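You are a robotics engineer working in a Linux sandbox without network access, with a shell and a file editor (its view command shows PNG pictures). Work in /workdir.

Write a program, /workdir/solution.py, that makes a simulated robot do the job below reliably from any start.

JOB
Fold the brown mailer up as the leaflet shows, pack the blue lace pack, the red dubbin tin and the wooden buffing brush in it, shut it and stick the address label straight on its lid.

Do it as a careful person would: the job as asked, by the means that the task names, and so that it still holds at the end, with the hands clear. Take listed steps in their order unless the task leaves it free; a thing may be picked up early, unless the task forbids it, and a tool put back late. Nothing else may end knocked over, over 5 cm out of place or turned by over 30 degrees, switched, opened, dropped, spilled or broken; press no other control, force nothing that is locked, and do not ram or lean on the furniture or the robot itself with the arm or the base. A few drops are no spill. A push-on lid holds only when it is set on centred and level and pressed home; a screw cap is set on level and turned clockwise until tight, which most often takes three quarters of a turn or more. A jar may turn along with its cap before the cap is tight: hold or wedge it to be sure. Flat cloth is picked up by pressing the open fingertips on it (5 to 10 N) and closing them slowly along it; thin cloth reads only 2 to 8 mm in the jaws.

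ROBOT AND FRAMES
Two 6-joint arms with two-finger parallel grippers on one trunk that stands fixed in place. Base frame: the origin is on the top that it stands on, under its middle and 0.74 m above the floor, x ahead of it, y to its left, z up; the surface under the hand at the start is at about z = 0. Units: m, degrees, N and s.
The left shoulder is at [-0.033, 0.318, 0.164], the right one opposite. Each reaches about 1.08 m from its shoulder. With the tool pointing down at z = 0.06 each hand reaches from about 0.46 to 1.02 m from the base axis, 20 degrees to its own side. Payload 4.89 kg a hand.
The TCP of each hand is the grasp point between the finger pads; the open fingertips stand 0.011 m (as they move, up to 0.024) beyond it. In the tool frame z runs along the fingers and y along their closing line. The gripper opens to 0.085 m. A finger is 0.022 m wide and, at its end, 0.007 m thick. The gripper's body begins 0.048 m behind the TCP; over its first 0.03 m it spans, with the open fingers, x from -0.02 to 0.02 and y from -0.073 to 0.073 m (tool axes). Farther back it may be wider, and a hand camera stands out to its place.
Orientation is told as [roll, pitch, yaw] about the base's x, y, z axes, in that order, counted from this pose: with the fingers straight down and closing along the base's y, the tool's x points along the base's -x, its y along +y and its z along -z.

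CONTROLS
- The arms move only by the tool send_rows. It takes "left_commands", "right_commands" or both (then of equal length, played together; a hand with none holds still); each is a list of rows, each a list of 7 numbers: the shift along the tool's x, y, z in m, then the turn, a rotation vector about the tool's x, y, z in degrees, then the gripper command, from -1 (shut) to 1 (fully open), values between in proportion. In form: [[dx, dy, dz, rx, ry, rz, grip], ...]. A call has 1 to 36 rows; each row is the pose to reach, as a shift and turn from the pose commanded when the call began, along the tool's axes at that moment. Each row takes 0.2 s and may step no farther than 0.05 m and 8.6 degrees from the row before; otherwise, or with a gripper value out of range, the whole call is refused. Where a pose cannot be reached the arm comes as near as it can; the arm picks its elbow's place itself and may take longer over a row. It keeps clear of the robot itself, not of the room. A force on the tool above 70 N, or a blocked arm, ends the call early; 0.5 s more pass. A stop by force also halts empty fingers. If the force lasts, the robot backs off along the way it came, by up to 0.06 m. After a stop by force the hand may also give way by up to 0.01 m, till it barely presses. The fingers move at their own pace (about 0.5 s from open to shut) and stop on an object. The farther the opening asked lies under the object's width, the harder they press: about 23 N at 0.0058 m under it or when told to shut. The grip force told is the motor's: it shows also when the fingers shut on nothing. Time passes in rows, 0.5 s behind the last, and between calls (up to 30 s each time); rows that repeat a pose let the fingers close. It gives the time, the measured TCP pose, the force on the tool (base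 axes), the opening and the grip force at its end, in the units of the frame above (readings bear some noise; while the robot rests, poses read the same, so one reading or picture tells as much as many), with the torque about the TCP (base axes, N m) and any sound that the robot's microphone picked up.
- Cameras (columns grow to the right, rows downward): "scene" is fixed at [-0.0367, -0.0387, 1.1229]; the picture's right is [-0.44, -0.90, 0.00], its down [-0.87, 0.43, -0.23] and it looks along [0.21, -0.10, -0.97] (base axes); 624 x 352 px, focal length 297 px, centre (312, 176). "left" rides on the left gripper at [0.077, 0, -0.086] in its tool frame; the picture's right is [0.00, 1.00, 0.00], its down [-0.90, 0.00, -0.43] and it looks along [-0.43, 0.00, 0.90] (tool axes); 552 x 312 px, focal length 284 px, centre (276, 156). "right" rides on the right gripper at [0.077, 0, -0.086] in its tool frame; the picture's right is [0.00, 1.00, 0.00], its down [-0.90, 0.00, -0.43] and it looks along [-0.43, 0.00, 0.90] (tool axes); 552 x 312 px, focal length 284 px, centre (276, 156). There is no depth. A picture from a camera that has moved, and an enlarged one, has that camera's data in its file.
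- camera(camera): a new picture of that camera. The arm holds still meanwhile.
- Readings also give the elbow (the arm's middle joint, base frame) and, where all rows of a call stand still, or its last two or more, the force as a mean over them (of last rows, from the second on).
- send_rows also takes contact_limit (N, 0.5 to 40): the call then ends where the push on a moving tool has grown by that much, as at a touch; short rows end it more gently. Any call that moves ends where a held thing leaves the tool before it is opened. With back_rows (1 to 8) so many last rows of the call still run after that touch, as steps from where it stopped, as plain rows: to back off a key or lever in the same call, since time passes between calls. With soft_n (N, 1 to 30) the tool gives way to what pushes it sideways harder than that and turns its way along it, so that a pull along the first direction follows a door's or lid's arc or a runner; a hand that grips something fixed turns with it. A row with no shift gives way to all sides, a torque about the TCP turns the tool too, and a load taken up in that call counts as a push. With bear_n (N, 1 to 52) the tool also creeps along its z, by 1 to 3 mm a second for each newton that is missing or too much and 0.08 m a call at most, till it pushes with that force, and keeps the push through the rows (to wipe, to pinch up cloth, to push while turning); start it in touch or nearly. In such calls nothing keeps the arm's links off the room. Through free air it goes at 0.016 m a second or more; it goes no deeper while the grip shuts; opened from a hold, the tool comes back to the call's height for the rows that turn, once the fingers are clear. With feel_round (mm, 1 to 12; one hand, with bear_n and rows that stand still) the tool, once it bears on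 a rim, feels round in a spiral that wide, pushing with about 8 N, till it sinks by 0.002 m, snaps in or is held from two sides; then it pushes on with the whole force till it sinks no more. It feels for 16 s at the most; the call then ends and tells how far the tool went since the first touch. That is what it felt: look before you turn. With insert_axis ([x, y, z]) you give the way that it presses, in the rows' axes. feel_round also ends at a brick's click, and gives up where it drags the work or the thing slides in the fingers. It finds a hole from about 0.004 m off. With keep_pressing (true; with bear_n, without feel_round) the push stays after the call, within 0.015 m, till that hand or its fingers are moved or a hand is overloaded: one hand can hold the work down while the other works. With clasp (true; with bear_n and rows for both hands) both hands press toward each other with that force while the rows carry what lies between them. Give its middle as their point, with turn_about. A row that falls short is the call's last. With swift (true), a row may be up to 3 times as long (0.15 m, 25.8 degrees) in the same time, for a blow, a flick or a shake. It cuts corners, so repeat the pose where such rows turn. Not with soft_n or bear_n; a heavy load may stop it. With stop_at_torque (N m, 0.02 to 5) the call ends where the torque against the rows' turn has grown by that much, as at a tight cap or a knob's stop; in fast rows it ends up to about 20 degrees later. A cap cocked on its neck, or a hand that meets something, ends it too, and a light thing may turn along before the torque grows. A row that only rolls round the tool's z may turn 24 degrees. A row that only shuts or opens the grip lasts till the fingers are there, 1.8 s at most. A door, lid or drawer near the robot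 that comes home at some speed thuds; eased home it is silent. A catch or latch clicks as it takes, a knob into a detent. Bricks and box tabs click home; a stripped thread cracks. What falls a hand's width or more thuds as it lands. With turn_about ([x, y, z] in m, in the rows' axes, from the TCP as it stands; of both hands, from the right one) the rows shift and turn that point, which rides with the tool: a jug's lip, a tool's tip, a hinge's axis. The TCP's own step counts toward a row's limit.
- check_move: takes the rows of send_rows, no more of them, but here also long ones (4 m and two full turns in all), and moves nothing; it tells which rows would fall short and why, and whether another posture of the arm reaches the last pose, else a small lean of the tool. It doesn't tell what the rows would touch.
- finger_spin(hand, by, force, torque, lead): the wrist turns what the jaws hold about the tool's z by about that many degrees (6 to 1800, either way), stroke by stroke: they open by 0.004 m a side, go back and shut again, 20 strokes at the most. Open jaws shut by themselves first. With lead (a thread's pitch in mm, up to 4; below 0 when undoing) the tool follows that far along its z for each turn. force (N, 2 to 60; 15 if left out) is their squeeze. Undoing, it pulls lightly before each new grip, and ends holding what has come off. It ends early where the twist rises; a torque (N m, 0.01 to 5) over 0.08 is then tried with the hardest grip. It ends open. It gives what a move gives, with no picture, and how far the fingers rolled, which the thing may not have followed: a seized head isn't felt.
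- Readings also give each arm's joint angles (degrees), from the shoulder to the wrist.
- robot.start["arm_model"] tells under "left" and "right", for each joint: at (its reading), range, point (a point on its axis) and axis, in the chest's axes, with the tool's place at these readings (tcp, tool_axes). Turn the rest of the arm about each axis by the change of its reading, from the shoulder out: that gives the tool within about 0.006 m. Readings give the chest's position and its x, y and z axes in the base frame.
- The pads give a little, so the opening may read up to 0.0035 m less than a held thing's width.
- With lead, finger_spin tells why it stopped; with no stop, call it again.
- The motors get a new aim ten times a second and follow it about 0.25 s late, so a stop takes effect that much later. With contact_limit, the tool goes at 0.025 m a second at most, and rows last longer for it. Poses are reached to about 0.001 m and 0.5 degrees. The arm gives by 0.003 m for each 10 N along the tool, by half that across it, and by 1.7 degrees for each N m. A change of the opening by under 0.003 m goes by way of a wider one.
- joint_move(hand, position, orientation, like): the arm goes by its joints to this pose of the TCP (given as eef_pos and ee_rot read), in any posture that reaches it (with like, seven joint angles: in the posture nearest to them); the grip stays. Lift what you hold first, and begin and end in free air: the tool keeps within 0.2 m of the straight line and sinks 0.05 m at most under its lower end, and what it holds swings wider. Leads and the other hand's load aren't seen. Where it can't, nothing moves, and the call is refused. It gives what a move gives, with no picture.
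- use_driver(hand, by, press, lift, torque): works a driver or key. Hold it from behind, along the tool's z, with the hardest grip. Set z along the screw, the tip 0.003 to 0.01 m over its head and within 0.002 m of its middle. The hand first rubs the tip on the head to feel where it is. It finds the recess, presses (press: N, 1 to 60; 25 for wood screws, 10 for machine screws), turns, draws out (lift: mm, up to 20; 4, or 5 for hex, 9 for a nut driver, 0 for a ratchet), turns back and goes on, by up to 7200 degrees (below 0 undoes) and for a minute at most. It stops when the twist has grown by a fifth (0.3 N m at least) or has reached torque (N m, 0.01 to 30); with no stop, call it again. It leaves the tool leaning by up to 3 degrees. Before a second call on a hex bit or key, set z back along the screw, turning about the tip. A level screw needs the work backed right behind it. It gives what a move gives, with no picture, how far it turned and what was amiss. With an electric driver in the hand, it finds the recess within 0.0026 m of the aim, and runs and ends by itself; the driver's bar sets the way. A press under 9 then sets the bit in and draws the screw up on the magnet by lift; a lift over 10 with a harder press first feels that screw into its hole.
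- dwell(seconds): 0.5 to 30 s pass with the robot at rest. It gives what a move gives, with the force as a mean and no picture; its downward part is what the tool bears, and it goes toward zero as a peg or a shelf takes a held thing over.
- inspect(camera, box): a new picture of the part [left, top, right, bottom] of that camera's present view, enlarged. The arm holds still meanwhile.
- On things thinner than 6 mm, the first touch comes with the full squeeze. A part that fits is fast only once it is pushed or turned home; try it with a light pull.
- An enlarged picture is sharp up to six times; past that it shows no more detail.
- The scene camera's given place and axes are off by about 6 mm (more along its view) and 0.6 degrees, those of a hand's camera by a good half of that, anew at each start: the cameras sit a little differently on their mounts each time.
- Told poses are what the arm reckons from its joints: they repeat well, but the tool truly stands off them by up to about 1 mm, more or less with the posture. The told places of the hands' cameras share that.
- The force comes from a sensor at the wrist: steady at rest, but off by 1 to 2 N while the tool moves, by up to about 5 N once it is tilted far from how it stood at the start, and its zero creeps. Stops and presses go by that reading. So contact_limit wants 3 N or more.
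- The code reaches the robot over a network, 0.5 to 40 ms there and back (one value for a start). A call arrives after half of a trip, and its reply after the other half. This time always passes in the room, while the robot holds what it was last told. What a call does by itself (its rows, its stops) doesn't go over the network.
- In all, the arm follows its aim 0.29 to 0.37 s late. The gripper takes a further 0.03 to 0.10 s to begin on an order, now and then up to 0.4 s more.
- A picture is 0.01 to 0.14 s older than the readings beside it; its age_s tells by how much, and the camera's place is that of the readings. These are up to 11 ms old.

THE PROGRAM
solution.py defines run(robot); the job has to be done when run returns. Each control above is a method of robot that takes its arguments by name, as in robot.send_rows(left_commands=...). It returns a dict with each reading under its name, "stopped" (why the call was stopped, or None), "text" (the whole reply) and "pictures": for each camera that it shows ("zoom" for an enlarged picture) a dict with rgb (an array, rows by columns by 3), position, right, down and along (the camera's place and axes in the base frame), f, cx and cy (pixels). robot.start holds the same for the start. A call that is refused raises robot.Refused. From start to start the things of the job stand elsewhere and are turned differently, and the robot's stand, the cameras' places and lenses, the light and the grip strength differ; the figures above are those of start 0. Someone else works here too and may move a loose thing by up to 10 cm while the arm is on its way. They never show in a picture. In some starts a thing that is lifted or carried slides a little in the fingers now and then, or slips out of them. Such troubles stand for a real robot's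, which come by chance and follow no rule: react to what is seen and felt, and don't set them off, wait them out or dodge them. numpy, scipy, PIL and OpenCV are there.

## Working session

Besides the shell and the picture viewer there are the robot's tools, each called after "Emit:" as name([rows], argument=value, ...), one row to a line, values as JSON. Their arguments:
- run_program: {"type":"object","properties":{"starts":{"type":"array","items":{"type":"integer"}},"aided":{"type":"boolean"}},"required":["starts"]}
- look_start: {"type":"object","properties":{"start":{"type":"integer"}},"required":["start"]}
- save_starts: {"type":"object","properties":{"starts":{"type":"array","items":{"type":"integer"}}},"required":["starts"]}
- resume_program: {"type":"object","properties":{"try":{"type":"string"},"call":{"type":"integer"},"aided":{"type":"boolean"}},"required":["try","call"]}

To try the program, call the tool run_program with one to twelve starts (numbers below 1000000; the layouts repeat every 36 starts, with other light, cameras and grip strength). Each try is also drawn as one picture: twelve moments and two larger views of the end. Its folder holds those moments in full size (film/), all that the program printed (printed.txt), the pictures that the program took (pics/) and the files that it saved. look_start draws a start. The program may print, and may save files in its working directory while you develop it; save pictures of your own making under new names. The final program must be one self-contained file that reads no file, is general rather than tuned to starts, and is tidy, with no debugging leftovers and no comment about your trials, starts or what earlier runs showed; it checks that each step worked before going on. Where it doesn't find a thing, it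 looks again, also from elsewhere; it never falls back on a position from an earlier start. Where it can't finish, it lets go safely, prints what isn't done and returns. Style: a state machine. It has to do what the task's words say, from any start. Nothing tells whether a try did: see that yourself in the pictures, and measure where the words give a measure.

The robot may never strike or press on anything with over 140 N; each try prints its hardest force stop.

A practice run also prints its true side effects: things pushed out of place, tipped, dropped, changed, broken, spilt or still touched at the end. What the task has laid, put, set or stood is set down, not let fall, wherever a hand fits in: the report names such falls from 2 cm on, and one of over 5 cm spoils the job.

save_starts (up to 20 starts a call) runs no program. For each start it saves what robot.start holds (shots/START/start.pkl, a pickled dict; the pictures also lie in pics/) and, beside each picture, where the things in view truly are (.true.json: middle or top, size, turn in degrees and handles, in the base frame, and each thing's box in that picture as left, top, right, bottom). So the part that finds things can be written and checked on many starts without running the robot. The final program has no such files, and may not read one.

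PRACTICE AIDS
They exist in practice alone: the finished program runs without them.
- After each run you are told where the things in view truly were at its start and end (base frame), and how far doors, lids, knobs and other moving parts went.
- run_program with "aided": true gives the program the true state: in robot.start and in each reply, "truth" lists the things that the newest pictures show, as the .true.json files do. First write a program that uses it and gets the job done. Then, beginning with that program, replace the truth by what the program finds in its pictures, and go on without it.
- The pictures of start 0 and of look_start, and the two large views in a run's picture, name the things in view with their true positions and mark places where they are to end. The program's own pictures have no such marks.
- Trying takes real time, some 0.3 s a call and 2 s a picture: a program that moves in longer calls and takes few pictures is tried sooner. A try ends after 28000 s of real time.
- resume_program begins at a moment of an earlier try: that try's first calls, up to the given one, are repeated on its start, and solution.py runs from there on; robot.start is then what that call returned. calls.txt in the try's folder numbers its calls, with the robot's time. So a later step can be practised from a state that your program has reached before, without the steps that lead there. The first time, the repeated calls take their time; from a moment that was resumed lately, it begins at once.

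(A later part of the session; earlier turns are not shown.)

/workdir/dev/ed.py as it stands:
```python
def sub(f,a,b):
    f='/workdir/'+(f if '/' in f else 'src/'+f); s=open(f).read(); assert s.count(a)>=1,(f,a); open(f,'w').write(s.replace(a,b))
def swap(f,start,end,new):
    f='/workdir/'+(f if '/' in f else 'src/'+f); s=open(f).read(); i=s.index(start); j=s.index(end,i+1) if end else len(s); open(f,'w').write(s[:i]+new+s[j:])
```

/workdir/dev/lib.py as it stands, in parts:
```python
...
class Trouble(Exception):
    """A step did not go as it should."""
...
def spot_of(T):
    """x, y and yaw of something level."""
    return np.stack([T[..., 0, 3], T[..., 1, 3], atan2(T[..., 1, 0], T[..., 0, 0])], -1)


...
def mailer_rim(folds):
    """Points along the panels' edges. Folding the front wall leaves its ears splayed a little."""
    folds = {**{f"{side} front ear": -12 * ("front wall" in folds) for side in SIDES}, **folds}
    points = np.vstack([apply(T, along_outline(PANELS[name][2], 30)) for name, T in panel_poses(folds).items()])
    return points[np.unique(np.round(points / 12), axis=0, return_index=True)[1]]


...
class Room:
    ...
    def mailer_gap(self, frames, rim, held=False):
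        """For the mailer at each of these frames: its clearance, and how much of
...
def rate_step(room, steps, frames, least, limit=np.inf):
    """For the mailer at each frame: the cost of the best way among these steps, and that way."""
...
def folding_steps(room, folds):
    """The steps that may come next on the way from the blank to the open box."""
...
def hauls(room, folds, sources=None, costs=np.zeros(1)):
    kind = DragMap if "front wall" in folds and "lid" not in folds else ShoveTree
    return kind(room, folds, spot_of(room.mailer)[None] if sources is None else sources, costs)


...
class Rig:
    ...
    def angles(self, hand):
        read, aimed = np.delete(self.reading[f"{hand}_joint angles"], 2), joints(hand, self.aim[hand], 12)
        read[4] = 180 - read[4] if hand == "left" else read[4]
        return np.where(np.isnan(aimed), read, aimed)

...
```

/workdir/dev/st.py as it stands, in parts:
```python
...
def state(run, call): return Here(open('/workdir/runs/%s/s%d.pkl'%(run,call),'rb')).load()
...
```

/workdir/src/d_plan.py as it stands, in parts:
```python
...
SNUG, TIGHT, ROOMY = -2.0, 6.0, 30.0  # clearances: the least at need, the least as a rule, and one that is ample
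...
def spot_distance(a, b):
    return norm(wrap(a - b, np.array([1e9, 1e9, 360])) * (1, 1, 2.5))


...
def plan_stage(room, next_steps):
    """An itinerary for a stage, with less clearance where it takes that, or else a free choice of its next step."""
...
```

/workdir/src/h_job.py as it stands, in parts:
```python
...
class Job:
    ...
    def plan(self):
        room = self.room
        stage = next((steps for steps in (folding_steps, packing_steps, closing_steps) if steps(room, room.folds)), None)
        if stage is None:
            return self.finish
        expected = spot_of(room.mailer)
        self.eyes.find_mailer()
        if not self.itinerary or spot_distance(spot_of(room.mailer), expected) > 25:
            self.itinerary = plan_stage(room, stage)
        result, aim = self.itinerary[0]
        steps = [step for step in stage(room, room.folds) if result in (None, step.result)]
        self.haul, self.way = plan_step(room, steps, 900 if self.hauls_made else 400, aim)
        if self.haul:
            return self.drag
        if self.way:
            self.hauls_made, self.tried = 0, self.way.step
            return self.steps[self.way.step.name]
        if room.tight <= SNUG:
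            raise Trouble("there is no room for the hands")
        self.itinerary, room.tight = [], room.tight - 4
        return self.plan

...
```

```bash
cd /workdir; cat src/d_plan.py; cat dev/fake.py | head -120; ls runs/088_start210 | head -30
```

```text
# --------------------------------------------------------------------------
# Planning
# --------------------------------------------------------------------------

SNUG, TIGHT, ROOMY = -2.0, 6.0, 30.0  # clearances: the least at need, the least as a rule, and one that is ample
MAST = [Box(np.eye(4), (-48, -48, 0), (48, 48, 70)), Box(np.eye(4), (-95, -32, 65), (85, 32, 118)),
        Box(pose((0, 0, 100), rot(Y, -9.6)), (-44, -22, 0), (22, 22, 1000))]
CEILING = 690.0  # the arms stay under any shelf over the table
ARM_FOOT, MAST_FOOT, SHOULDER_SWEEP = 70.0, 50.0, 222.0  # radii

# The feeder's frame is under the middle of its label, and the leaflet's under the middle of its lower edge.
BOARD_TOP, FEEDER_TOP, LEAFLET_FACE = 9.0, 75.3, pose(axes=rot(X, 60.5))
BLOCKS = {
    "leaflet": Box(LEAFLET_FACE, (-210, -80, -170), (210, 305, 0)),
    "board": Box(np.eye(4), (-70, -135, 0), (70, 135, 29)),
    "feeder": Box(np.eye(4), (-60, -16, 0), (60, 95, FEEDER_TOP)),
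    "label": Box(np.eye(4), (-50, -47, -7), (50, 46, 1)),
    **{name: Box(np.eye(4), (-x / 2, -y / 2, 0), (x / 2, y / 2, z)) for name, (x, y, z) in GOODS.items()},
}


def inside(bounds, points):
    """How far points are inside the lowest and highest x and y."""
    x, y = points[..., 0], points[..., 1]
    (x0, y0), (x1, y1) = np.float32(bounds)
    return np.minimum(np.minimum(x - x0, x1 - x), np.minimum(y - y0, y1 - y))


class Room:
    """What is known of the things on the table."""

    def __init__(self):
        self.mailer = None
        self.folds, self.angles = {}, {}  # what the steps so far have done, and the creases' angles as last seen
        self.frames, self.blocks = {}, {}  # of the other things, by name
        self.table = np.zeros((2, 2))  # its lowest and highest x and y
        self.walls = np.zeros((2, 2))  # the same for the space that the arms may use
        self.tight = TIGHT  # it grows where the robot won't go as near as that, and shrinks where nothing else fits
        self.shunned = []  # (a step's name, a spot where it has failed, the cost of trying there again)
        self.headroom = 0.0  # the hands keep above this while the table is not known

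    def put(self, name, spot):
        """Notes where a thing is."""
        if name == "mailer":
            self.mailer = lying(*spot[:3])
            return
        self.frames[name] = lying(*spot, self.level_at(spot) if name in GOODS else FEEDER_TOP * (name == "label"))
        self.blocks[name] = BLOCKS[name].moved(self.frames[name])
        if name == "feeder":
            self.put("label", spot)

    def level_at(self, spot):
        """The height of what a loose thing lies on here: the mailer's floor, the board or the table."""
        for frame, half, level in ((self.mailer, (95, 59), CARD), (self.frames["board"], (70, 135), BOARD_TOP)):
            if (np.abs(apply(inv(frame), (*spot[:2], 0))[:2]) < half).all():
                return level
        return 0.0

    def card(self, as_seen=False):
        """The mailer's blocks: with room for its lid's sway, or else just as it was seen."""
        if self.mailer is None:
            return []
        if as_seen:
            return mailer_boxes(self.mailer, [{**self.folds, **self.angles}], (0,))
        strays = {name: angle for name, angle in self.angles.items() if abs(angle - self.folds.get(name, 0)) > 12}
        return mailer_boxes(self.mailer, [self.folds, {**self.folds, **strays}])

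    def arm_gap(self, balls, ignore=()):
        """An arm's distance from itself, the walls, the table and all that stands on it but the mailer."""
        boxes = MAST + [box for name, box in self.blocks.items() if name not in ignore]
        gaps = np.minimum(box_distance(boxes, balls), inside(self.walls, balls))
        heights = balls[..., LINKS, 2]
        gaps[..., LINKS] = np.minimum(gaps[..., LINKS], np.minimum(heights, CEILING - heights))
        if self.headroom:
            gaps[..., WRIST_ON] = np.minimum(gaps[..., WRIST_ON], balls[..., WRIST_ON, 2] - self.headroom)
        return np.nan_to_num(np.minimum(own_gap(balls), (gaps - ARM_RADII)[..., MOVING].min(-1)), nan=-np.inf)

    def travel_gap(self, hand, q, gap, other, boxes, load=None):
        """The clearance of an arm on its way, with a load (balls in the tool's frame, radius)."""
        T, balls = arm_shape(hand, q, gap)
        moving, radii = balls[..., MOVING, :], ARM_RADII[MOVING]
        clear = np.minimum(np.minimum(self.arm_gap(balls), arms_gap(balls, other)), outreach(q) - 45)
        clear = np.minimum(clear, np.minimum(box_gap(boxes, moving, radii), (moving[..., 2] - radii).min(-1)))
        if load is not None:
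            held, radii = np.float32(apply(T, load[0])), np.full(len(load[0]), load[1])
            boxes = boxes + MAST + list(self.blocks.values())
            for each in (box_gap(boxes, held, radii), ball_gap(held, radii, other, ARM_RADII),
                         ball_gap(held, radii, balls[..., :19, :], ARM_RADII[:19]), (held[..., 2] - radii).min(-1),
                         inside(self.table, held).min(-1)):
                clear = np.minimum(clear, each)
        return clear

    def on_table(self, frames, points, margin):
        return (inside(self.table, apply(frames, points)) > margin).all(-1)

    def off_table(self, frames, points, margin):
        return (inside(self.table, apply(frames, points)) < -margin).all(-1)

    def steady(self, frames, rim):
        return self.on_table(frames, rim.mean(0)[None], 45)

    def mailer_gap(self, frames, rim, held=False):
        """For the mailer at each of these frames: its clearance, and how much of
        it lies flat in the slit under the robot's feet."""
        points = np.float32(apply(frames, rim))
        x, y, raised = points[..., 0], points[..., 1], rim[:, 2] > 2 * CARD
        feet = np.minimum(np.hypot(x - SHOULDER[0], np.abs(y) + SHOULDER[1]) - ARM_FOOT, np.hypot(x, y) - MAST_FOOT)
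        gap = box_distance(self.blocks.values(), points).min(-1)
        gap = np.minimum(np.where(gap > 0, gap + 5, -10), inside(self.walls, points).min(-1))
        if raised.any():
            gap = np.minimum(gap, np.minimum(feet[..., raised], box_distance(MAST[1:], points[..., raised, :]) - 1).min(-1))
        borne = self.on_table(frames, np.zeros((1, 3)), 15) & (held | self.steady(frames, rim))
        return np.where(borne, gap, -np.inf), (feet <= 5).mean(-1)

    def swings_freely(self, hand, frames, rim):
        """Whether an arm's shoulder can swing past the mailer, at each of these frames."""
        tall = apply(frames, rim[rim[:, 2] > 95])[..., :2]
        return (norm(tall - FEET[hand]) > SHOULDER_SWEEP + self.tight).all(-1)

    def rests(self):
        """Each arm's balls in those of its resting postures for which there is room."""
        shapes = {hand: arm_shape(hand, RESTS, OPEN)[1] for hand in HANDS}
        fits = {hand: self.arm_gap(shapes[hand]) > TIGHT for hand in HANDS}
        return {hand: shapes[hand][fits[hand]][:1 if fits[hand][:10].all() else None] for hand in HANDS}

    def leeway(self, hand, balls):
        """For each row of an arm's shapes: its clearance from the other arm, where that rests best."""
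        clear = np.full(len(balls), -np.inf)
        for rest in self.rests[OTHER[hand]]:
            rows = clear < ROOMY
            clear[rows] = np.maximum(clear[rows], arms_gap(balls[rows], rest).min(1))
        return clear


def stroke_balls(room, hand, frames, keys, boxes=(), ignore=(), slack=0.0):
    """An arm's balls along keys, given in each of these frames, and its least clearance.
    The blocks `boxes`, given in the same frame as the keys, count for all but the gripper."""
    balls = np.zeros((len(frames), len(keys), len(ARM), 3), np.float32)
    clear = np.full(len(frames), -np.inf)
    if not len(frames):
        return balls, clear
    q = joints(hand, frames[:, None] @ np.array([T for T, _ in keys]), slack)
    reached = np.isfinite(q).all((1, 2)) & (np.abs(np.diff(q, axis=1)) < 100).all((1, 2))
    if reached.any():
        balls[reached] = shape = arm_shape(hand, q[reached], np.array([gap for _, gap in keys]))[1]
        local = apply(np.float32(inv(frames[reached]))[:, None], shape[..., LINKS, :])
        clear[reached] = np.minimum(room.arm_gap(shape, ignore), box_gap(boxes, local, ARM_RADII[LINKS])).min(1)
    return balls, clear


def thinned(keys):
    """The keys that differ enough from the one before to be worth checking."""
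    kept = keys[:1]
    for T, gap in keys[1:]:
        if norm(apply(T, [(0, 0, 0), (80, 0, -HAND)]) - apply(kept[-1][0], [(0, 0, 0), (80, 0, -HAND)])).max() > 35:
            kept.append((T, gap))
    return kept + keys[-1:]


def cramp(clear, least):
    """The cost of a small clearance, in mm of dragging."""
    return np.where(clear >= least, np.interp(clear, (0, 18, ROOMY), (600, 144, 0)), np.inf)


class Way:
    """A step with the hands chosen for it and their strokes."""

    def __init__(self, step, hand, work, helps):
        self.step, self.hand, self.helper, self.work, self.helps = step, hand, OTHER[hand], work, helps
        self.legs, self.begun, self.taken = work.legs, False, None  # taken: the legs by which the hand got its load


def rate_work(room, step, hand, work, frames, least):
    """The working arm's balls and its clearance, for the mailer at each frame."""
    balls, clear = stroke_balls(room, hand, frames, thinned(work.keys()), step.before)
    fits = np.flatnonzero(clear >= least)
    clear[fits[np.isnan(joints(hand, frames[fits, None] @ np.array([T for T, _ in work.keys()]))).any((1, 2))]] = -np.inf
    for (leg, k), boxes in step.moments.items():
        fits = clear >= least
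        clear[fits] = np.minimum(clear[fits], stroke_balls(room, hand, frames[fits], [work.legs[leg][k]], boxes)[1])
    fits = clear >= least
    if work.fetch:
        fetching = stroke_balls(room, hand, np.eye(4)[None], work.fetch.keys())[0]
        local = apply(inv(frames[fits])[:, None], fetching[..., WRIST_ON, :])
        clear[fits] = np.minimum(clear[fits], box_gap(step.before, local, ARM_RADII[WRIST_ON]).min(1))
    if not step.helps:
        clear[fits] = np.minimum(clear[fits], room.leeway(hand, balls[fits]))
    return balls, clear


def rate_step(room, steps, frames, least, limit=np.inf):
    """For the mailer at each frame: the cost of the best way among these steps, and that way."""
    best, ways = np.zeros(len(frames)) + limit, [None] * len(frames)
    for step in steps:
        gaps, buried = zip(*(room.mailer_gap(frames, rim) for rim in step.rims))
        place_cost = step.cost + cramp(np.min(gaps, 0), least) / 2 + 1500 * np.max(buried, 0)
        if step.name == "lift lid":  # with its lid up, the mailer hardly gets out from behind the robot's feet
            place_cost += 1500 * (frames[:, 0, 3] < SHOULDER[0])
        for name, spot, cost in room.shunned:
            place_cost += cost * (name == step.name) * (spot_distance(spot_of(frames), spot) < 20)
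        for hand in HANDS:
            place_cost[~room.swings_freely(hand, frames, step.rims[-1])] += 100 if step.helps else np.inf
        for hand in HANDS:
            works = [work for work in step.work if hand in work.hands]
            index = np.flatnonzero((place_cost < best) & bool(works))
            floor, holds = place_cost[index], {}
            for job, (strokes, during) in step.helps.items():
                boxes = step.boxes_in(during)
                holds[job] = [stroke_balls(room, OTHER[hand], frames[index], thinned(stroke.keys()[:-2]), boxes)
                              for stroke in strokes]
                for stroke, (_, clear) in zip(strokes, holds[job]):
                    clear[~room.on_table(frames[index], stroke.bears, 20)] = -np.inf
                floor = floor + cramp(np.max([clear for _, clear in holds[job]], 0), least)
            for work in works:
                suited = room.on_table(frames[index], work.bears, 8) & room.off_table(frames[index], work.voids, 32)
                rows = np.flatnonzero((floor + work.cost < best[index]) & suited)
                if not len(rows):
                    continue
                balls, clear = rate_work(room, step, hand, work, frames[index[rows]], least)
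                cost, picks = place_cost[index[rows]] + work.cost + cramp(clear, least), {}
                for job, (strokes, during) in step.helps.items():
                    alive = np.flatnonzero(cost < best[index[rows]])
                    near = stroke_balls(room, hand, frames[index[rows[alive]]], thinned(work.keys(during)))[0] \
                        if during else balls[alive]
                    costs = np.full((len(strokes), len(rows)), np.inf)
                    for k, (held, clear) in enumerate(holds[job]):
                        held, clear = held[rows[alive]], clear[rows[alive]]
                        fits = cramp(clear, least) + strokes[k].cost < costs[:, alive].min(0)
                        for working, moment in ((near, -1), (near if during else near[:, [0, -1]], 0)):
                            clear[fits] = np.minimum(clear[fits], arms_gap(working[fits], held[fits, moment, None]).min(1))
                            fits &= clear >= least
                        costs[k, alive[fits]] = cramp(clear[fits], least) + strokes[k].cost
                    cost, picks[job] = cost + costs.min(0), [strokes[k] for k in costs.argmin(0)]
                for k in np.flatnonzero(cost < best[index[rows]]):
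                    best[index[rows[k]]] = cost[k]
                    ways[index[rows[k]]] = Way(step, hand, work, {job: picks[job][k] for job in picks})
    return np.where([way is None for way in ways], np.inf, best), ways


def rate_fetch(room, hand, stroke, ignore):
    """The cost of a stroke, given in the base frame, on a thing that stays where it is."""
    balls, clear = stroke_balls(room, hand, np.eye(4)[None], stroke.keys(), ignore=ignore)
    return cramp(np.minimum(clear, room.leeway(hand, balls)), room.tight)[0] + stroke.cost


def folding_steps(room, folds):
    """The steps that may come next on the way from the blank to the open box."""
    if "front wall" not in folds:
        return front_wall_steps(folds)
    if "back wall" not in folds:
        return lid_lifting_steps(folds)
    if folds["back wall"] < 60:
        return back_wall_steps(folds, (room.angles if "back wall" in room.folds else folds)["back wall"])
    return [step for side in SIDES if f"{side} inner wall" not in folds
            for step in (side_steps(folds, side, room.angles.get(f"{side} outer wall", 0))
                         if f"{side} front ear" in folds else ear_steps(folds, side))]


def packing_steps(room, folds):
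    """The step that packs the first of the remaining goods that a hand can get at."""
    steps = []
    for name in (name for name in GOODS if name not in folds):
        picks = [stroke.changed(room.frames[name]) for stroke in goods_picks(name)]
        fetches = [min(((pick, hand, rate_fetch(room, hand, pick, ("board", name, *folds))) for pick in picks),
< truncated lines 268-366 >
            edges += [(stop, layer * count + stop, fee), (layer * count + stop, stop, fee)]
            for move in filter(any, itertools.product((-1, 0, 1), (-1, 0, 1), (0,) if sliding else (-1, 0, 1))):
                beside = numbers(cells[cell] + move)
                a, b = (each[fits[beside] & (beside >= 0)] for each in (cell, beside))
                length = norm(move * CELL * (0.5, 0.5, 1.25)) * toll(gap[b], buried[b]) * (1 + sliding)
                edges.append((layer * count + a, layer * count + b, length))
        a, b, length = map(np.concatenate, zip(*edges))
        cost, self.before = dijkstra(sparse.csr_matrix((length, (a, b)), (root + 1,) * 2), True, root, True)
        self.cost = cost[:count]

    def way_to(self, goal):
        """The source that a spot is reached from, and the first haul (hand, stroke, frames) or None."""
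        nodes = [goal]
        while nodes[0] < self.first_source:
            nodes.insert(0, self.before[nodes[0]])
        layers, cells = np.divmod(nodes[2:], len(self.spots))
        haul = None
        if layers.any():
            spots = self.spots[cells[:layers.argmin()]]
            spots[:, 2] = np.unwrap(spots[:, 2], period=360)
            spots[1:-1] = (spots[:-2] + 2 * spots[1:-1] + spots[2:]) / 4
            hand, stroke = self.grips[layers[0] - 1]
            haul = hand, stroke, lying(*spots[:9 if stroke.only_presses() else None].T)
        return nodes[0] - self.first_source, haul


class ShoveTree:
    """The same for the flat blank and the shut box, which have no wall to take hold of:
    the spots that a few shoves in a row take them to. Later shoves are given more room."""

    def __init__(self, room, folds, sources, costs):
        self.room, self.boxes, self.rim = room, standing_boxes([folds]), mailer_rim(folds)
        self.spots, self.cost, self.ways = sources, costs, [(k, None) for k in range(len(costs))]
        options = list(itertools.product(HANDS, shoves(folds)))
        newest = np.argsort(costs)[:200]
        for extra in (0, 6, 8, 8, 8, 8, 8, 8)[:3 if folds else None]:
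            spots, costs, ways = [self.spots], [self.cost], list(self.ways)
            for hand, (stroke, motions) in options:
                for rows, frames, cost in self.outcomes(hand, stroke, motions, newest, extra):
                    spots.append(spot_of(frames[:, -1]))
                    costs.append(cost)
                    ways += [(self.ways[row][0], self.ways[row][1] or (hand, stroke, way)) for row, way in zip(rows, frames)]
            spots, costs = np.vstack(spots), np.concatenate(costs)
            order = np.argsort(costs)
            kept = order[np.unique(np.round(spots[order] / CELL), axis=0, return_index=True)[1]]
            newest = np.flatnonzero(kept >= len(self.ways))
            newest = np.random.default_rng(0).permutation(newest)[:300 if room.tight >= TIGHT else 700]
            self.spots, self.cost, self.ways = spots[kept], costs[kept], [ways[k] for k in kept]

    def outcomes(self, hand, stroke, motions, rows, extra):
        """For each length of a shove: the rows that it can set out from, the mailer's frames and the costs."""
        def fits(frames):
            return grip_fits(self.room, hand, stroke, frames, self.rim, self.boxes, extra)

        rows = rows[fits(lying(*self.spots[rows].T))]
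        frames = (lying(*self.spots[rows].T)[:, None, None] @ motions).reshape(-1, *motions.shape[1:])
        least = np.clip(self.room.mailer_gap(frames[:, 0], self.rim)[0] - 1, 0, self.room.tight + 6 + extra)
        rows = np.repeat(rows, len(motions))
        cost = self.cost[rows] + NEW_GRIP * (1 + stroke.only_presses() / 2)
        for k in range(1, motions.shape[1]):
            gap, buried = self.room.mailer_gap(frames[:, k], self.rim)
            cost, alive = cost + 12 * toll(gap, buried), (gap >= least) & fits(frames[:, k])
            rows, frames, least, cost = rows[alive], frames[alive], least[alive], cost[alive]
            if not len(rows):
                return
            yield rows, frames[:, :k + 1], cost

    def way_to(self, goal):
        return self.ways[goal]


def hauls(room, folds, sources=None, costs=np.zeros(1)):
    kind = DragMap if "front wall" in folds and "lid" not in folds else ShoveTree
    return kind(room, folds, spot_of(room.mailer)[None] if sources is None else sources, costs)


def rate_spots(room, steps, spots, fares, slack=0.0, best=np.inf):
    """The cost of getting to each spot and doing one of the steps there, and the ways.
    Spots that cost more than the best one by over `slack` are left out."""
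    costs, ways = np.full(len(fares), np.inf), np.empty(len(fares), object)
    order = np.argsort(fares)
    for k in range(0, len(order), 500):
        rows = order[k:k + 500][fares[order[k:k + 500]] < best + slack]
        if not len(rows):
            break
        costs[rows], ways[rows] = rate_step(room, steps, lying(*spots[rows].T), room.tight + 4, best + slack - fares[rows])
        costs[rows] += fares[rows]
        best = min(best, costs[rows].min())
    return costs, ways


def spot_distance(a, b):
    return norm(wrap(a - b, np.array([1e9, 1e9, 360])) * (1, 1, 2.5))


def plan_ahead(room, next_steps, folds, slack, *sources):
    """Finds places for all the steps of a stage, so that none leads into a dead end.
    Returns the source set out from and a list of (a step's result, its spot), or None."""
    groups = [list(group) for _, group in itertools.groupby(next_steps(room, folds), lambda step: step.result)]
    if not groups:
        return sources[1].argmin(), []
    reach, options = hauls(room, folds, *sources), []
    for steps in groups:
        best = min((costs.min() for costs, _ in options), default=np.inf)
        options.append((rate_spots(room, steps, reach.spots, reach.cost, slack, best)[0], steps[0].result))
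    for costs, result in sorted(options, key=lambda option: option[0].min()):
        rows = np.flatnonzero(np.isfinite(costs))
        found = len(rows) and plan_ahead(room, next_steps, {**folds, **result}, slack, reach.spots[rows], costs[rows])
        if found:
            row = rows[found[0]]
            return reach.way_to(row)[0], [(result, reach.spots[row])] + found[1]
    return None


def plan_stage(room, next_steps):
    """An itinerary for a stage, with less clearance where it takes that, or else a free choice of its next step."""
    while True:
        found = plan_ahead(room, next_steps, room.folds, 300) or plan_ahead(room, next_steps, room.folds, np.inf)
        if found or room.tight <= SNUG:
            return found[1] if found else [(None, None)]
        room.tight -= 4


def plan_step(room, steps, content, aim=None):
    """Returns the next haul toward where one of the steps can be done, near the spot `aim`, or
    else the way to do it here, if any. The mailer stays where it is if that costs under `content`."""
    def detour(spots):
        return 0 if aim is None else 10 * np.maximum(spot_distance(spots, aim) - 20, 0)

    (best,), (way,) = rate_step(room, steps, room.mailer[None], room.tight)
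    best += detour(spot_of(room.mailer))
    if best >= content:
        reach = hauls(room, room.folds)
        costs = rate_spots(room, steps, reach.spots, reach.cost + detour(reach.spots), best=best)[0]
        if costs.min() < best - 10:
            return reach.way_to(costs.argmin())[1], None
    return None, way


def joint_line(a, b):
    return np.linspace(a, b, int((np.abs(b - a) / (2, 2, 2, 4, 4, 7)).max()) + 2)


def find_route(gap_at, start, goal, berth):
    """Joint angles from start to goal that keep clear, or None. Two trees are grown toward each other."""
    ends = np.array([start, goal])
    end_gaps = gap_at(ends)
    scale = np.array([1, 1, 1, 0.6, 0.6, 0.25])

    def clear_part(a, b):
        line = joint_line(a, b)
        wanted = np.minimum((end_gaps - 2 + berth / 44 * norm((line[:, None] - ends) * scale)).min(1), berth)
        return line[:np.argmin(np.append(gap_at(line) >= wanted, False))]

    def joined(a, b):
        return len(clear_part(a, b)) == len(joint_line(a, b))

    def grow(tree, target):
        branch = min(tree, key=lambda each: norm((each[-1] - target) * scale))
        part = clear_part(branch[-1], target)
        if len(part) > 1:
            tree.append(branch + [part[-1]])
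        return len(part) > 1

    chance = np.random.default_rng(0)
    trees = [[start]], [[goal]]
    for attempt in range(250):
        if joined(trees[0][-1][-1], trees[1][-1][-1]):
            break
        spread = min(10 + attempt / 2, 50) * chance.normal(size=6)
        target = np.clip(start + chance.uniform() * (goal - start) + spread - (0, 10, 5, 0, 0, 0), *JOINT_RANGE.T)
        if grow(trees[attempt % 2], target):
            grow(trees[1 - attempt % 2], trees[attempt % 2][-1][-1])
    else:
        return None
    corners = trees[0][-1] + trees[1][-1][::-1]
    route = np.vstack([joint_line(a, b) for a, b in zip(corners, corners[1:])])
    for _ in range(60 * (len(corners) > 2)):
        i, j = np.sort(chance.integers(len(route), size=2))
        if joined(route[i], route[j]):
            route = np.vstack([route[:i], joint_line(route[i], route[j]), route[j + 1:]])
    return route
"""Kinematic stand-in.  fake.py [-v] layouts : -v renders pictures and uses the real Eyes."""
import sys,pickle,time,traceback
import lib
from lib import *
from layouts import layout
def world_of(n):
    T,(table,walls)=layout(n); TRUE.clear(); TRUE.update(T); w=Room(); w.table,w.walls=table,walls; fill_room(w); return w
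class Fake:
    Refused=ValueError
    def __init__(s,n): s.start=pickle.load(open('/workdir/shots/%d/start.pkl'%n,'rb')); s.t=0; s.w=world_of(n); s.pics=0; s.mount=None
    def check_move(s,**k): return {}
    def draw(s,p,T):
        s.pics+=1; w=s.w; im=np.zeros(p['rgb'].shape,np.uint8); im[:]=(150,145,125); I=inv(T)
        def poly(P,c):
            L=apply(I,along_outline(np.array(P,float),8)); L=L[L[:,2]>12]
            if len(L)>2: cv2.fillPoly(im,[np.int32(16*(p['f']*L[:,:2]/L[:,2:]+(p['cx']-.5,p['cy']-.5)))],c,shift=4)
        (x0,y0),(x1,y1)=w.table; poly([(x0,y0,0),(x1,y0,0),(x1,y1,0),(x0,y1,0)],(190,190,190))
        S=lambda n:spot_of(w.frames[n]); A=[]
        for f in FIGURES['board'].faces(S('board')): poly(f,(180,155,112))
        lf=w.frames['leaflet']@LEAFLET_FACE
        A.append([(FIGURES['leaflet'].faces(S('leaflet'))[0],(215,213,202))]+[(apply(lf@pose((x,y,0)),slab(oblong(55,50),0,0)[0]),(170,140,105)) for x in range(-162,163,81) for y in (65,195)])
        A.append([(f,(80,83,88)) for f in FEEDER_BODY.faces(S('feeder'))]+[(FIGURES['feeder'].faces(S('feeder'))[0],(235,236,238))]*('label' not in w.folds))
        M=[(f,(182,157,120)) for f in (lambda g:g.faces([*spot_of(w.mailer),*[w.folds.get(k,0) for k in g.loose]]))(MailerFigure(w.folds,w.folds))]
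        for n,c in zip(GOODS,((40,70,140),(140,50,48),(180,135,88))):
            F=[(f,c) for f in goods_figure(n,w.frames[n][2,3]).faces(S(n))]
            if n not in w.folds: A.append(F)
            elif 'lid' not in w.folds: M+=F
        if 'label' in w.folds: M.append((STUCK_LABEL.faces(spot_of(w.mailer@pose(LABEL_AT)))[0],(235,236,238)))
        for k,G in sorted(enumerate([M]+A),key=lambda a:-1e9 if a[0]==0 and not w.folds else -norm(a[1][0][0].mean(0)-T[:3,3])):
            for f,c in G: poly(f,c)
        return dict(p,rgb=im,position=T[:3,3]/1000,right=T[:3,0],down=T[:3,1],along=T[:3,2])
    def camera(s,camera): return dict(pictures={camera:s.draw(s.start['pictures'][camera],s.eyes.carrier(camera)@s.eyes.mounts[camera])})
class FRig(Rig):
    def at(s,h): return s.aim[h] if hasattr(s,'aim') else Rig.at(s,h)
    def send(s,rows,**o):
        s.robot.t+=0.5+0.2*max(map(len,rows.values())); s.reading=dict(s.reading)
        for h,k in rows.items():
            if k: s.aim[h],s.gap[h]=k[-1]
    def opening(s,h): return max(s.gap[h],34) if hasattr(s,'gap') else 85
    def travel(s,*a,**k): s.last=a; Rig.travel(s,*a,**k)
    def dwell(s,t): s.robot.t+=t
    heard=property(lambda s:'click',lambda s,v:0)
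    def squeeze(s,h): return 20
    def force(s,h): return np.zeros(3)
    def press(s,h,on,f): s.move({h:[on]})
class FEyes:
    def __init__(s,rig,room): s.room,s.w=room,rig.robot.w
    def survey(s): s.room.table,s.room.walls=s.w.table,s.w.walls; fill_room(s.room)
    find_mailer=check_mailer=find_thing=look_at=check_feeder=lambda *a,**k:0
    sees_in_place=sees_ears_in=sees_packed=lambda *a:True
    find_stuck_label=lambda s:(0,0,0)
    def sees_folded(s,r): s.room.angles.update(r); return True
VISION='-v' in sys.argv
lib.Rig=FRig
if not VISION: lib.Eyes=FEyes
def one(n):
    R=Fake(n); w=R.w
    if VISION: R.start['pictures']={c:R.draw(p,camera_pose(p)) for c,p in R.start['pictures'].items()}
    j=Job(R); R.eyes=j.eyes; out='%d:'%n; t0=time.process_time(); state=j.survey
    while state and state!=j.finish:
        name=state.__name__; haul=j.haul
        if name=='drag': out+=' %s%s%s'%(j.haul[0][0],'@' if 'push' in j.haul[1].legs else '_' if 'on' in j.haul[1].legs else '>',str(spot_of(j.haul[2][-1]).round().astype(int).tolist()).replace(' ','')[1:-1])
        if state in j.steps.values(): out+=' %s%s%.0f'%(name[:2].upper(),j.way.hand[0],rate_step(j.room,[j.way.step],j.room.mailer[None],0)[0][0])
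        if name=='verify':
            w.folds.update(j.way.step.result)
            for g in set(GOODS)&set(j.way.step.result): w.frames[g]=w.mailer@pose((*PACKED_AT[g],CARD))
        if name not in ('plan','verify'): out+='?'*bool(j.itinerary and j.itinerary[0][0] is None)+'*'*int((6-j.room.tight)/4)
        try: state=state()
        except Exception as e:
            out+=' FAIL %s %s'%(e,'/'.join('%s'%f.name for f in traceback.extract_tb(e.__traceback__)[1:6]))
            if not isinstance(e,Trouble): out+=traceback.format_exc()[-600:]
            pickle.dump((j.room,j.rig.aim,j.rig.gap,getattr(j.rig,'last',None),j.rig.loads),open('/tmp/fail%d.pkl'%n,'wb')); break
        if name=='plan' and '-i' in sys.argv and j.itinerary is not getattr(j,'it',None) and len(j.itinerary)>len(getattr(j,'it',[])): out+=str([None if a is None else a.round().astype(int).tolist() for _,a in j.itinerary]).replace(' ','')
        j.it=j.itinerary
        if name=='drag': w.mailer=haul[2][-1]
        if name=='survey' and VISION: out+=' survey t%.0f p%d c%.0f %s %s'%(R.t,R.pics,time.process_time()-t0,(j.room.table-w.table).ravel(),[k for k in j.room.blocks if 'clut' in k])
    return out+' sim %.0f cpu %.0f'%(R.t,time.process_time()-t0)+(' pics %d'%R.pics)*VISION
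if __name__=='__main__':
    from multiprocessing import Pool
    for o in Pool(2).imap(one,[int(a) for a in sys.argv[1:] if a[0]!='-'] or range(36)): print(o,flush=True)
calls.txt
film
film.png
log.pkl
pics
printed.txt
replies.pkl
s111.pkl
s117.pkl
s118.pkl
s38.pkl
s47.pkl
s68.pkl
s71.pkl
s81.pkl
s92.pkl
solution.py
trace.txt
```

```bash
cd /workdir; sed -n 266,368p src/d_plan.py; cat dev/st.py; cat runs/088_start210/printed.txt | tail -8 | cut -c1-300
```

```text
        picks = [stroke.changed(room.frames[name]) for stroke in goods_picks(name)]
        fetches = [min(((pick, hand, rate_fetch(room, hand, pick, ("board", name, *folds))) for pick in picks),
                       key=lambda fetch: fetch[2]) for hand in HANDS]
        steps = [Step("pack", folds, [goods_placing(name).after(*fetch) for fetch in fetches], {END: {name: True}})]
        if any(np.isfinite(cost) for _, _, cost in fetches):
            break
    return steps


def label_steps(room, folds):
    """The label may be taken by either free corner, and read from the front or else from the back."""
    steps = []
    for s in (1, -1):
        options = []
        for aside, camera in itertools.product((-50, -38, -25, -12, 0, 15, 30, 45, 60, 75, 90), (90, -90)):
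            peels = [label_peel(aside, camera, bend).on_side(s).changed(room.frames["label"]) for bend in (12, 25, 38, 50, 62)]
            for hand in HANDS:
                costs = [rate_fetch(room, hand, peel, ("label", "feeder")) for peel in peels]
                options.append((min(costs), hand, peels[np.argmin(costs)], aside, camera))
        options = [option for option in sorted(options, key=lambda option: option[0])[:6] if np.isfinite(option[0])]
        for turn in (0, 180):
            goal = lying(*LABEL_AT[:2], turn, LABEL_AT[2])
            lays = [label_lay(aside, camera).on_side(s).changed(goal).after(peel, hand, cost)
                    for cost, hand, peel, aside, camera in options]
            steps.append(Step("label", folds, lays, {END: {"label": True}}, 4 * turn,
                              hold=(label_holds(s, goal), ("free", "leave"))))
    return steps


def closing_steps(room, folds):
    """The steps that may come next on the way from the packed box to the labelled parcel."""
    wings = [step for side in SIDES if f"{side} lid wing" not in folds for step in wing_steps(folds, side)]
    if wings or "lid" not in folds:
        return wings or shutting_steps(folds)
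    if "label" not in folds:
        return label_steps(room, folds)
    return [] if "smoothing" in folds else smoothing_steps(folds)


def in_parts(function, frames, size=1500):
    return np.concatenate([function(frames[k:k + size]) for k in range(0, len(frames), size)], -1)


CELL = np.array([20.0, 20.0, 12.0])  # of the grid of the mailer's places and turns
NEW_GRIP = 120.0


def grip_fits(room, hand, stroke, frames, rim, boxes, extra=0):
    """Whether a hand can take and keep its hold on the mailer at each of these frames, with its last
    joint well short of the stop. Close to the arm's own foot, fingertips that press while they move would jam."""
    balls, clear = stroke_balls(room, hand, frames, stroke.legs["come"][-1:], boxes, slack=-extra / 2)
    berth = room.tight + 6 + extra
    fits = (clear > berth) & room.on_table(frames, stroke.bears, 25 + berth) & room.swings_freely(OTHER[hand], frames, rim)
    fits[fits] = np.abs(joints(hand, frames[fits] @ stroke.keys()[0][0])[:, 5]) < 166
    if stroke.only_presses():
        fits &= norm(apply(frames, stroke.bears[0])[:, :2] - FEET[hand]) > 430
    fits[fits] = room.leeway(hand, balls[fits]) > berth
    return fits


def toll(gap, buried):
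    """How many times a stretch of the mailer's way counts where it is tight."""
    return 6 * buried + np.interp(gap, (0, 10, ROOMY), (25, 5, 1))


class DragMap:
    """The spots of a grid, and what it costs to drag the mailer there by its front wall.
    It sets out from any of the spots `sources`, each at its own cost."""

    def __init__(self, room, folds, sources, costs):
        self.grips = list(itertools.product(HANDS, drag_grips(folds)))
        boxes, rim, here = standing_boxes([folds]), mailer_rim(folds), sources[costs.argmin()]
        low = np.minimum(sources[:, :2].min(0), (100, -450)) - 60
        low[0] = low[0] if sources[:, 0].min() > 100 else min(low[0], room.table[0, 0] + 20)
        high = np.maximum(sources[:, :2].max(0), (room.table[1, 0] - 80, 450)) + 60
        first = np.append(np.floor((low - here[:2]) / CELL[:2]), 0).astype(int)
        shape = (*np.ceil((high - low) / CELL[:2]).astype(int) + 1, round(360 / CELL[2]))
        cells = np.indices(shape).reshape(3, -1).T
        self.spots, count = here + (cells + first) * CELL, len(cells)
        number = np.full(np.add(shape, (1, 1, 0)), -1)
        number[tuple(cells.T)] = np.arange(count)

        def numbers(places):
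            return number[tuple((places.astype(int) % number.shape).T)]

        starts = numbers(np.round((sources - here) / CELL) - first)
        gap, buried = in_parts(lambda frames: np.array(room.mailer_gap(frames, rim, True)), lying(*self.spots.T))
        free, steady = gap >= 0, room.steady(lying(*self.spots.T), rim)
        free[starts] = steady[starts] = True

        # Layer 0 of the graph is the mailer let go of. Each grip has a layer above it; then come the sources.
        self.first_source = (len(self.grips) + 1) * count
        entries = self.first_source + np.arange(len(starts))
        root = entries[-1] + 1
        edges = [(np.full(len(starts), root), entries, costs + 1), (entries, starts, np.ones(len(starts)))]
        for layer, grip in enumerate(self.grips, 1):
            sliding = grip[1].only_presses()
            fits = free & (steady | (not sliding))
            fits[fits] = in_parts(lambda frames: grip_fits(room, *grip, frames, rim, boxes), lying(*self.spots[fits].T))
            cell, stop = np.flatnonzero(fits), np.flatnonzero(fits & steady)
            fee = np.full(len(stop), NEW_GRIP / 2)
            edges += [(stop, layer * count + stop, fee), (layer * count + stop, stop, fee)]
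            for move in filter(any, itertools.product((-1, 0, 1), (-1, 0, 1), (0,) if sliding else (-1, 0, 1))):
"""state(run, call): the pickled job state"""
import pickle, lib
class Here(pickle.Unpickler):
    def find_class(s, m, n): return getattr(lib,n) if hasattr(lib,n) and not m.startswith(('numpy', 'builtins')) else super().find_class(m, n)
def state(run, call): return Here(open('/workdir/runs/%s/s%d.pkl'%(run,call),'rb')).load()
from lib import *
def view_from(S, e):
    """A View for a logged picture."""
    arms={h:arm_shape(h,joints(h,e['aim'][h],12),e['gap'][h])[1] for h in HANDS}; kept={h:BESIDE_LENS|(h!=e['cam']) for h in HANDS}
    return View(S['lenses'][e['cam']],e['pic'],np.vstack([MAST_BALLS]+[arms[h][kept[h]] for h in HANDS]),np.concatenate([MAST_RADII]+[ARM_RADII[kept[h]] for h in HANDS]))
plan: there is no room for the hands
plan: there is no room for the hands
plan: there is no room for the hands
plan: there is no room for the hands
plan: there is no room for the hands
plan: there is no room for the hands
Not done: fold up the left side; fold up the right side; pack the lace pack; pack the dubbin tin; pack the buffing brush; shut the mailer; stick the label on; press the label down
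t283 calls 118 pics 50 cpu 255
```

View /workdir/runs/088_start210/film.png

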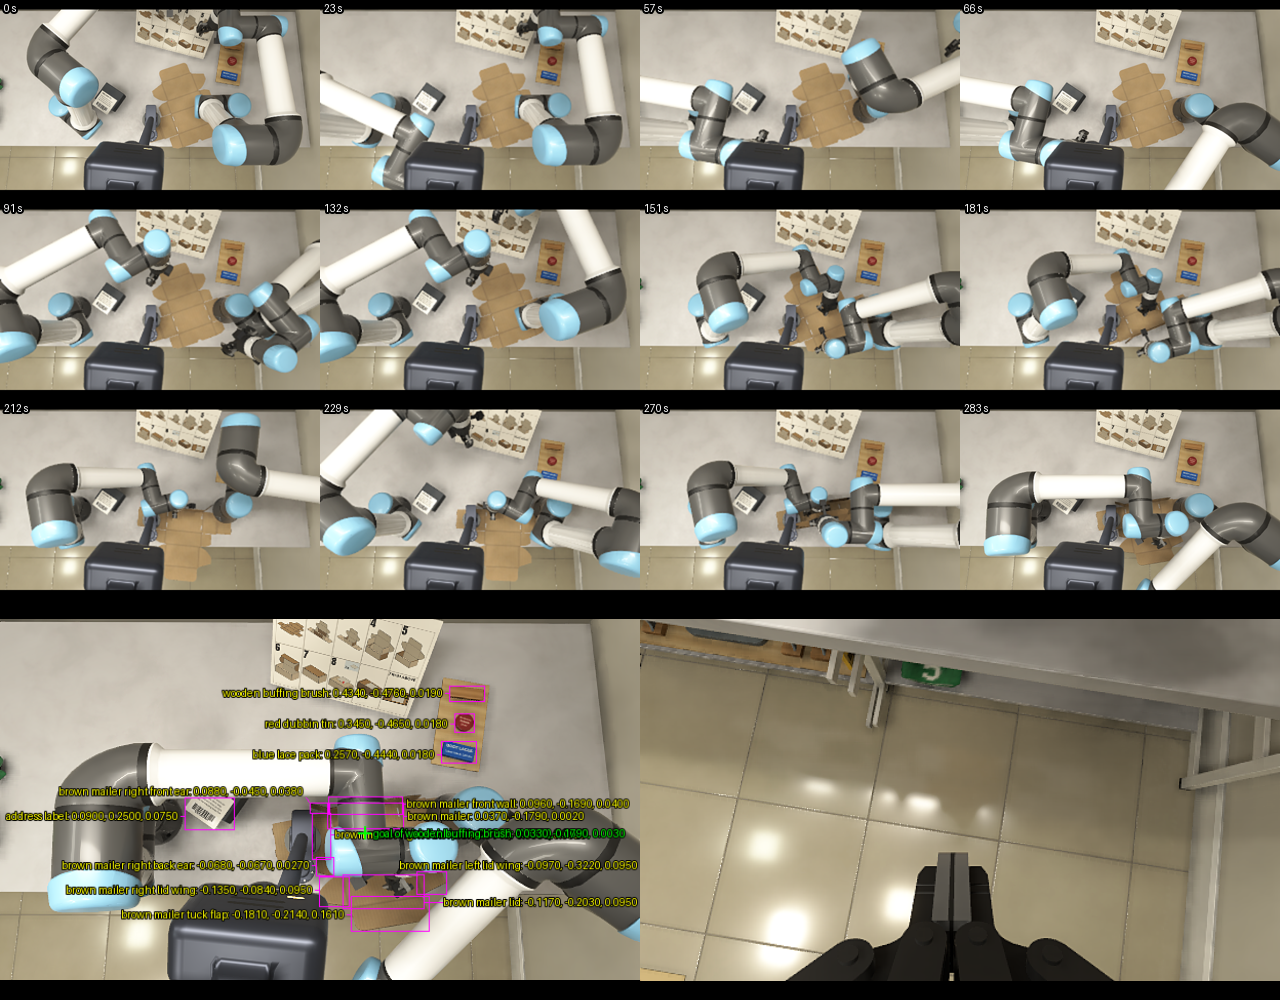

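```bash
cd /workdir/dev; cat > /tmp/a.py <<'EOF'
from st import *
import time
for c in (38,47,71,81,92,111,117):
    S=state('088_start210',c); r=S['room']
    print(c,spot_of(r.mailer).round(),r.tight,[(list(a)[0][:11] if a else None,None if b is None else b.round().astype(int).tolist()) for a,b in S['job']['itinerary']])
r=state('088_start210',117)['room']; print(r.folds,{k:round(v) for k,v in r.angles.items()},r.tight)
for t in (6,2,-2):
    r.tight=t
    steps=folding_steps(r,r.folds); reach=hauls(r,r.folds)
    print(t,'reach',np.isfinite(reach.cost).sum(),'here',rate_step(r,steps,r.mailer[None],t)[0],'gap',r.mailer_gap(r.mailer[None],mailer_rim(r.folds),True),[r.mailer_gap(r.mailer[None],rim)[0] for rim in steps[0].rims])
    f=np.isfinite(reach.cost); print(reach.spots[f].min(0),reach.spots[f].max(0))
EOF
python - < /tmp/a.py; OMP_NUM_THREADS=1 python fake.py -i 30 31
```

```text
38 [  14. -224.  -71.] 6.0 []
47 [  -0. -184.  -68.] -2.0 [('front wall', [-14, -162, -48]), ('back wall', [148, -115, -46]), ('back wall', [348, 145, 434]), ('right front', [368, 265, 434]), ('left front ', [448, 405, 638]), ('left front ', [448, 405, 638]), ('right front', [388, 385, 986])]
71 [   3. -187.  -68.] -2.0 [('back wall', [148, -115, -46]), ('back wall', [348, 145, 434]), ('right front', [368, 265, 434]), ('left front ', [448, 405, 638]), ('left front ', [448, 405, 638]), ('right front', [388, 385, 986])]
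81 [   5. -188.   88.] -2.0 [('back wall', [148, -115, -46]), ('back wall', [348, 145, 434]), ('right front', [368, 265, 434]), ('left front ', [448, 405, 638]), ('left front ', [448, 405, 638]), ('right front', [388, 385, 986])]
92 [  37. -178.   99.] -2.0 [('back wall', [148, -115, -46]), ('back wall', [348, 145, 434]), ('right front', [368, 265, 434]), ('left front ', [448, 405, 638]), ('left front ', [448, 405, 638]), ('right front', [388, 385, 986])]
111 [  36. -179.   99.] -2.0 [('back wall', [148, -115, -46]), ('back wall', [348, 145, 434]), ('right front', [368, 265, 434]), ('left front ', [448, 405, 638]), ('left front ', [448, 405, 638]), ('right front', [388, 385, 986])]
117 [  36. -179.   99.] -2.0 [('back wall', [348, 145, 434]), ('right front', [368, 265, 434]), ('left front ', [448, 405, 638]), ('left front ', [448, 405, 638]), ('right front', [388, 385, 986])]
{'front wall': 80, 'back wall': 40} {'front wall': 88, 'right front ear': -27, 'left front ear': -2, 'back wall': 43, 'lid': 2, 'tuck flap': -1, 'right back ear': 2, 'right lid wing': -1, 'left back ear': -1, 'left lid wing': -1} -2.0
6 reach 1 here [inf] gap (array([9.1]), array([0.2])) [array([-28.]), array([-21.]), array([7.1])]
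[  36.3 -178.7   99.1] [  36.3 -178.7   99.1]
2 reach 1 here [inf] gap (array([9.1]), array([0.2])) [array([-28.]), array([-21.]), array([7.1])]
[  36.3 -178.7   99.1] [  36.3 -178.7   99.1]
-2 reach 1 here [inf] gap (array([9.1]), array([0.2])) [array([-28.]), array([-21.]), array([7.1])]
[  36.3 -178.7   99.1] [  36.3 -178.7   99.1]
30:[[-14,-162,-47],[207,105,195],[287,105,219],[447,405,279],[447,405,279],[427,245,447],[387,365,627]] l_0,-184,-67* FRr473* r>60,16,137* l>-40,136,137* l>-40,336,29* r>40,356,5* r_120,396,5* r>280,236,-79* LIl356* r>280,116,-139* BAr71* l>440,396,-79* EAl245* SIl254** l>440,256,89* EAl432* l>380,356,-91* SIr271**[[380,276,-67],[380,276,-67],[380,276,-67]] r>380,276,-67 PIl207 PIr0 PIr0[[380,276,-67],[300,76,53],[300,76,413],[300,76,413],[300,76,413]] WIl81 r>300,96,53 WIl28 SHl0 PEl173 SMl0 sim 668 cpu 169
31:[[262,318,112],[266,344,278],[286,244,290],[326,164,674],[306,204,1022],[306,-136,1310],[306,-136,1310]] r_262,318,112 FRl261 l>262,338,-80 LIl89 r>282,238,-68 BAl145 r>322,138,-44 EAr268 r>322,198,-56 SIr286 r>302,-162,-140 EAl345 r>302,-142,-128 SIl317[[302,-142,-128],[302,-142,-128],[302,-142,-128]] PIl259 PIl25 PIl25[[302,-142,-128],[282,-162,16],[282,-162,16],[282,-162,16],[282,-162,16]] WIl25 r>302,-162,16 WIl0 r>282,-162,16 SHr0 PEr52 SMl0 sim 554 cpu 63
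```

```bash
cd /workdir/dev; cat > /tmp/e12.py <<'EOF'
from ed import *
sub('d_plan.py','''        return 0 if aim is None else 10 * np.maximum(spot_distance(spots, aim) - 20, 0)''',
'''        return 0 if aim is None else np.interp(spot_distance(spots, aim), (20, 70), (0, 500), right=np.inf)''')
sub('h_job.py','''        if not self.itinerary or spot_distance(spot_of(room.mailer), expected) > 25:
            self.itinerary = plan_stage(room, stage)''','''        afresh = not self.itinerary or spot_distance(spot_of(room.mailer), expected) > 25
        if afresh:
            self.itinerary = plan_stage(room, stage)''')
sub('h_job.py','''        if room.tight <= SNUG:
            raise Trouble("there is no room for the hands")
        self.itinerary, room.tight = [], room.tight - 4''','''        if afresh and room.tight <= SNUG:
            raise Trouble("there is no room for the hands")
        self.itinerary, room.tight = [], room.tight - 4 * afresh''')
EOF
python - < /tmp/e12.py; (cd ..; dev/build.sh dev/t_rec.py); cat > /tmp/a.py <<'EOF'
from st import *
import time
for c in (71,92):
    r=state('088_start210',c)['room']; t=time.time()
    print(c,[(list(a)[0][:11] if a else None,None if b is None else b.round().astype(int).tolist()) for a,b in plan_stage(r,folding_steps)],time.time()-t)
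EOF
(OMP_NUM_THREADS=1 python - < /tmp/a.py &  OMP_NUM_THREADS=1 python fake.py 29 25 ; wait)
```

```text
29: FRr544 r>267,250,-56 LIl129 r>287,230,-56 BAl213 l>307,190,-44 EAr345 SIr386 l>307,-110,-140 EAl297 SIl306 PIl265 PIl44 PIl48 r>307,-170,-104 WIl0 r>287,-150,4 WIl0 SHl292 PEr52 SMl0 sim 527 cpu 56
71 [('back wall', [-37, -287, 40]), ('back wall', [283, 13, 448]), ('right front', [383, 193, 796]), ('left front ', [443, 393, 1000]), ('left front ', [443, 393, 1000]), ('right front', [383, 373, 1348])] 52.89773416519165
92 [('back wall', [-63, -318, 387]), ('back wall', [297, 22, 447]), ('right front', [397, 362, 447]), ('left front ', [437, 402, 999]), ('left front ', [437, 402, 999]), ('right front', [397, 382, 1347])] 42.05546283721924
25: l_134,-321,-31 l@124,-338,-31 l@87,-328,-1 l@83,-175,59 r_127,-146,58 FRl137 r>307,-166,94 LIr238 r>307,-86,82 BAr129 r>407,254,82 EAl245 r>307,94,94 l>427,354,-86 EAl245 SIl254 r>387,374,-86 SIr254 r>407,334,-62 PIr206 PIr45 PIr0 WIl0 r>327,74,-98 WIr0 l>407,74,-146 SHl0 PEl240 SMl0 sim 663 cpu 138
```

```bash
cd /workdir; grep -n "RESUME" dev/t_rec.py | head -3
```

```text
74:RESUME = None
86:    if RESUME: j = restore(R, RESUME)
```

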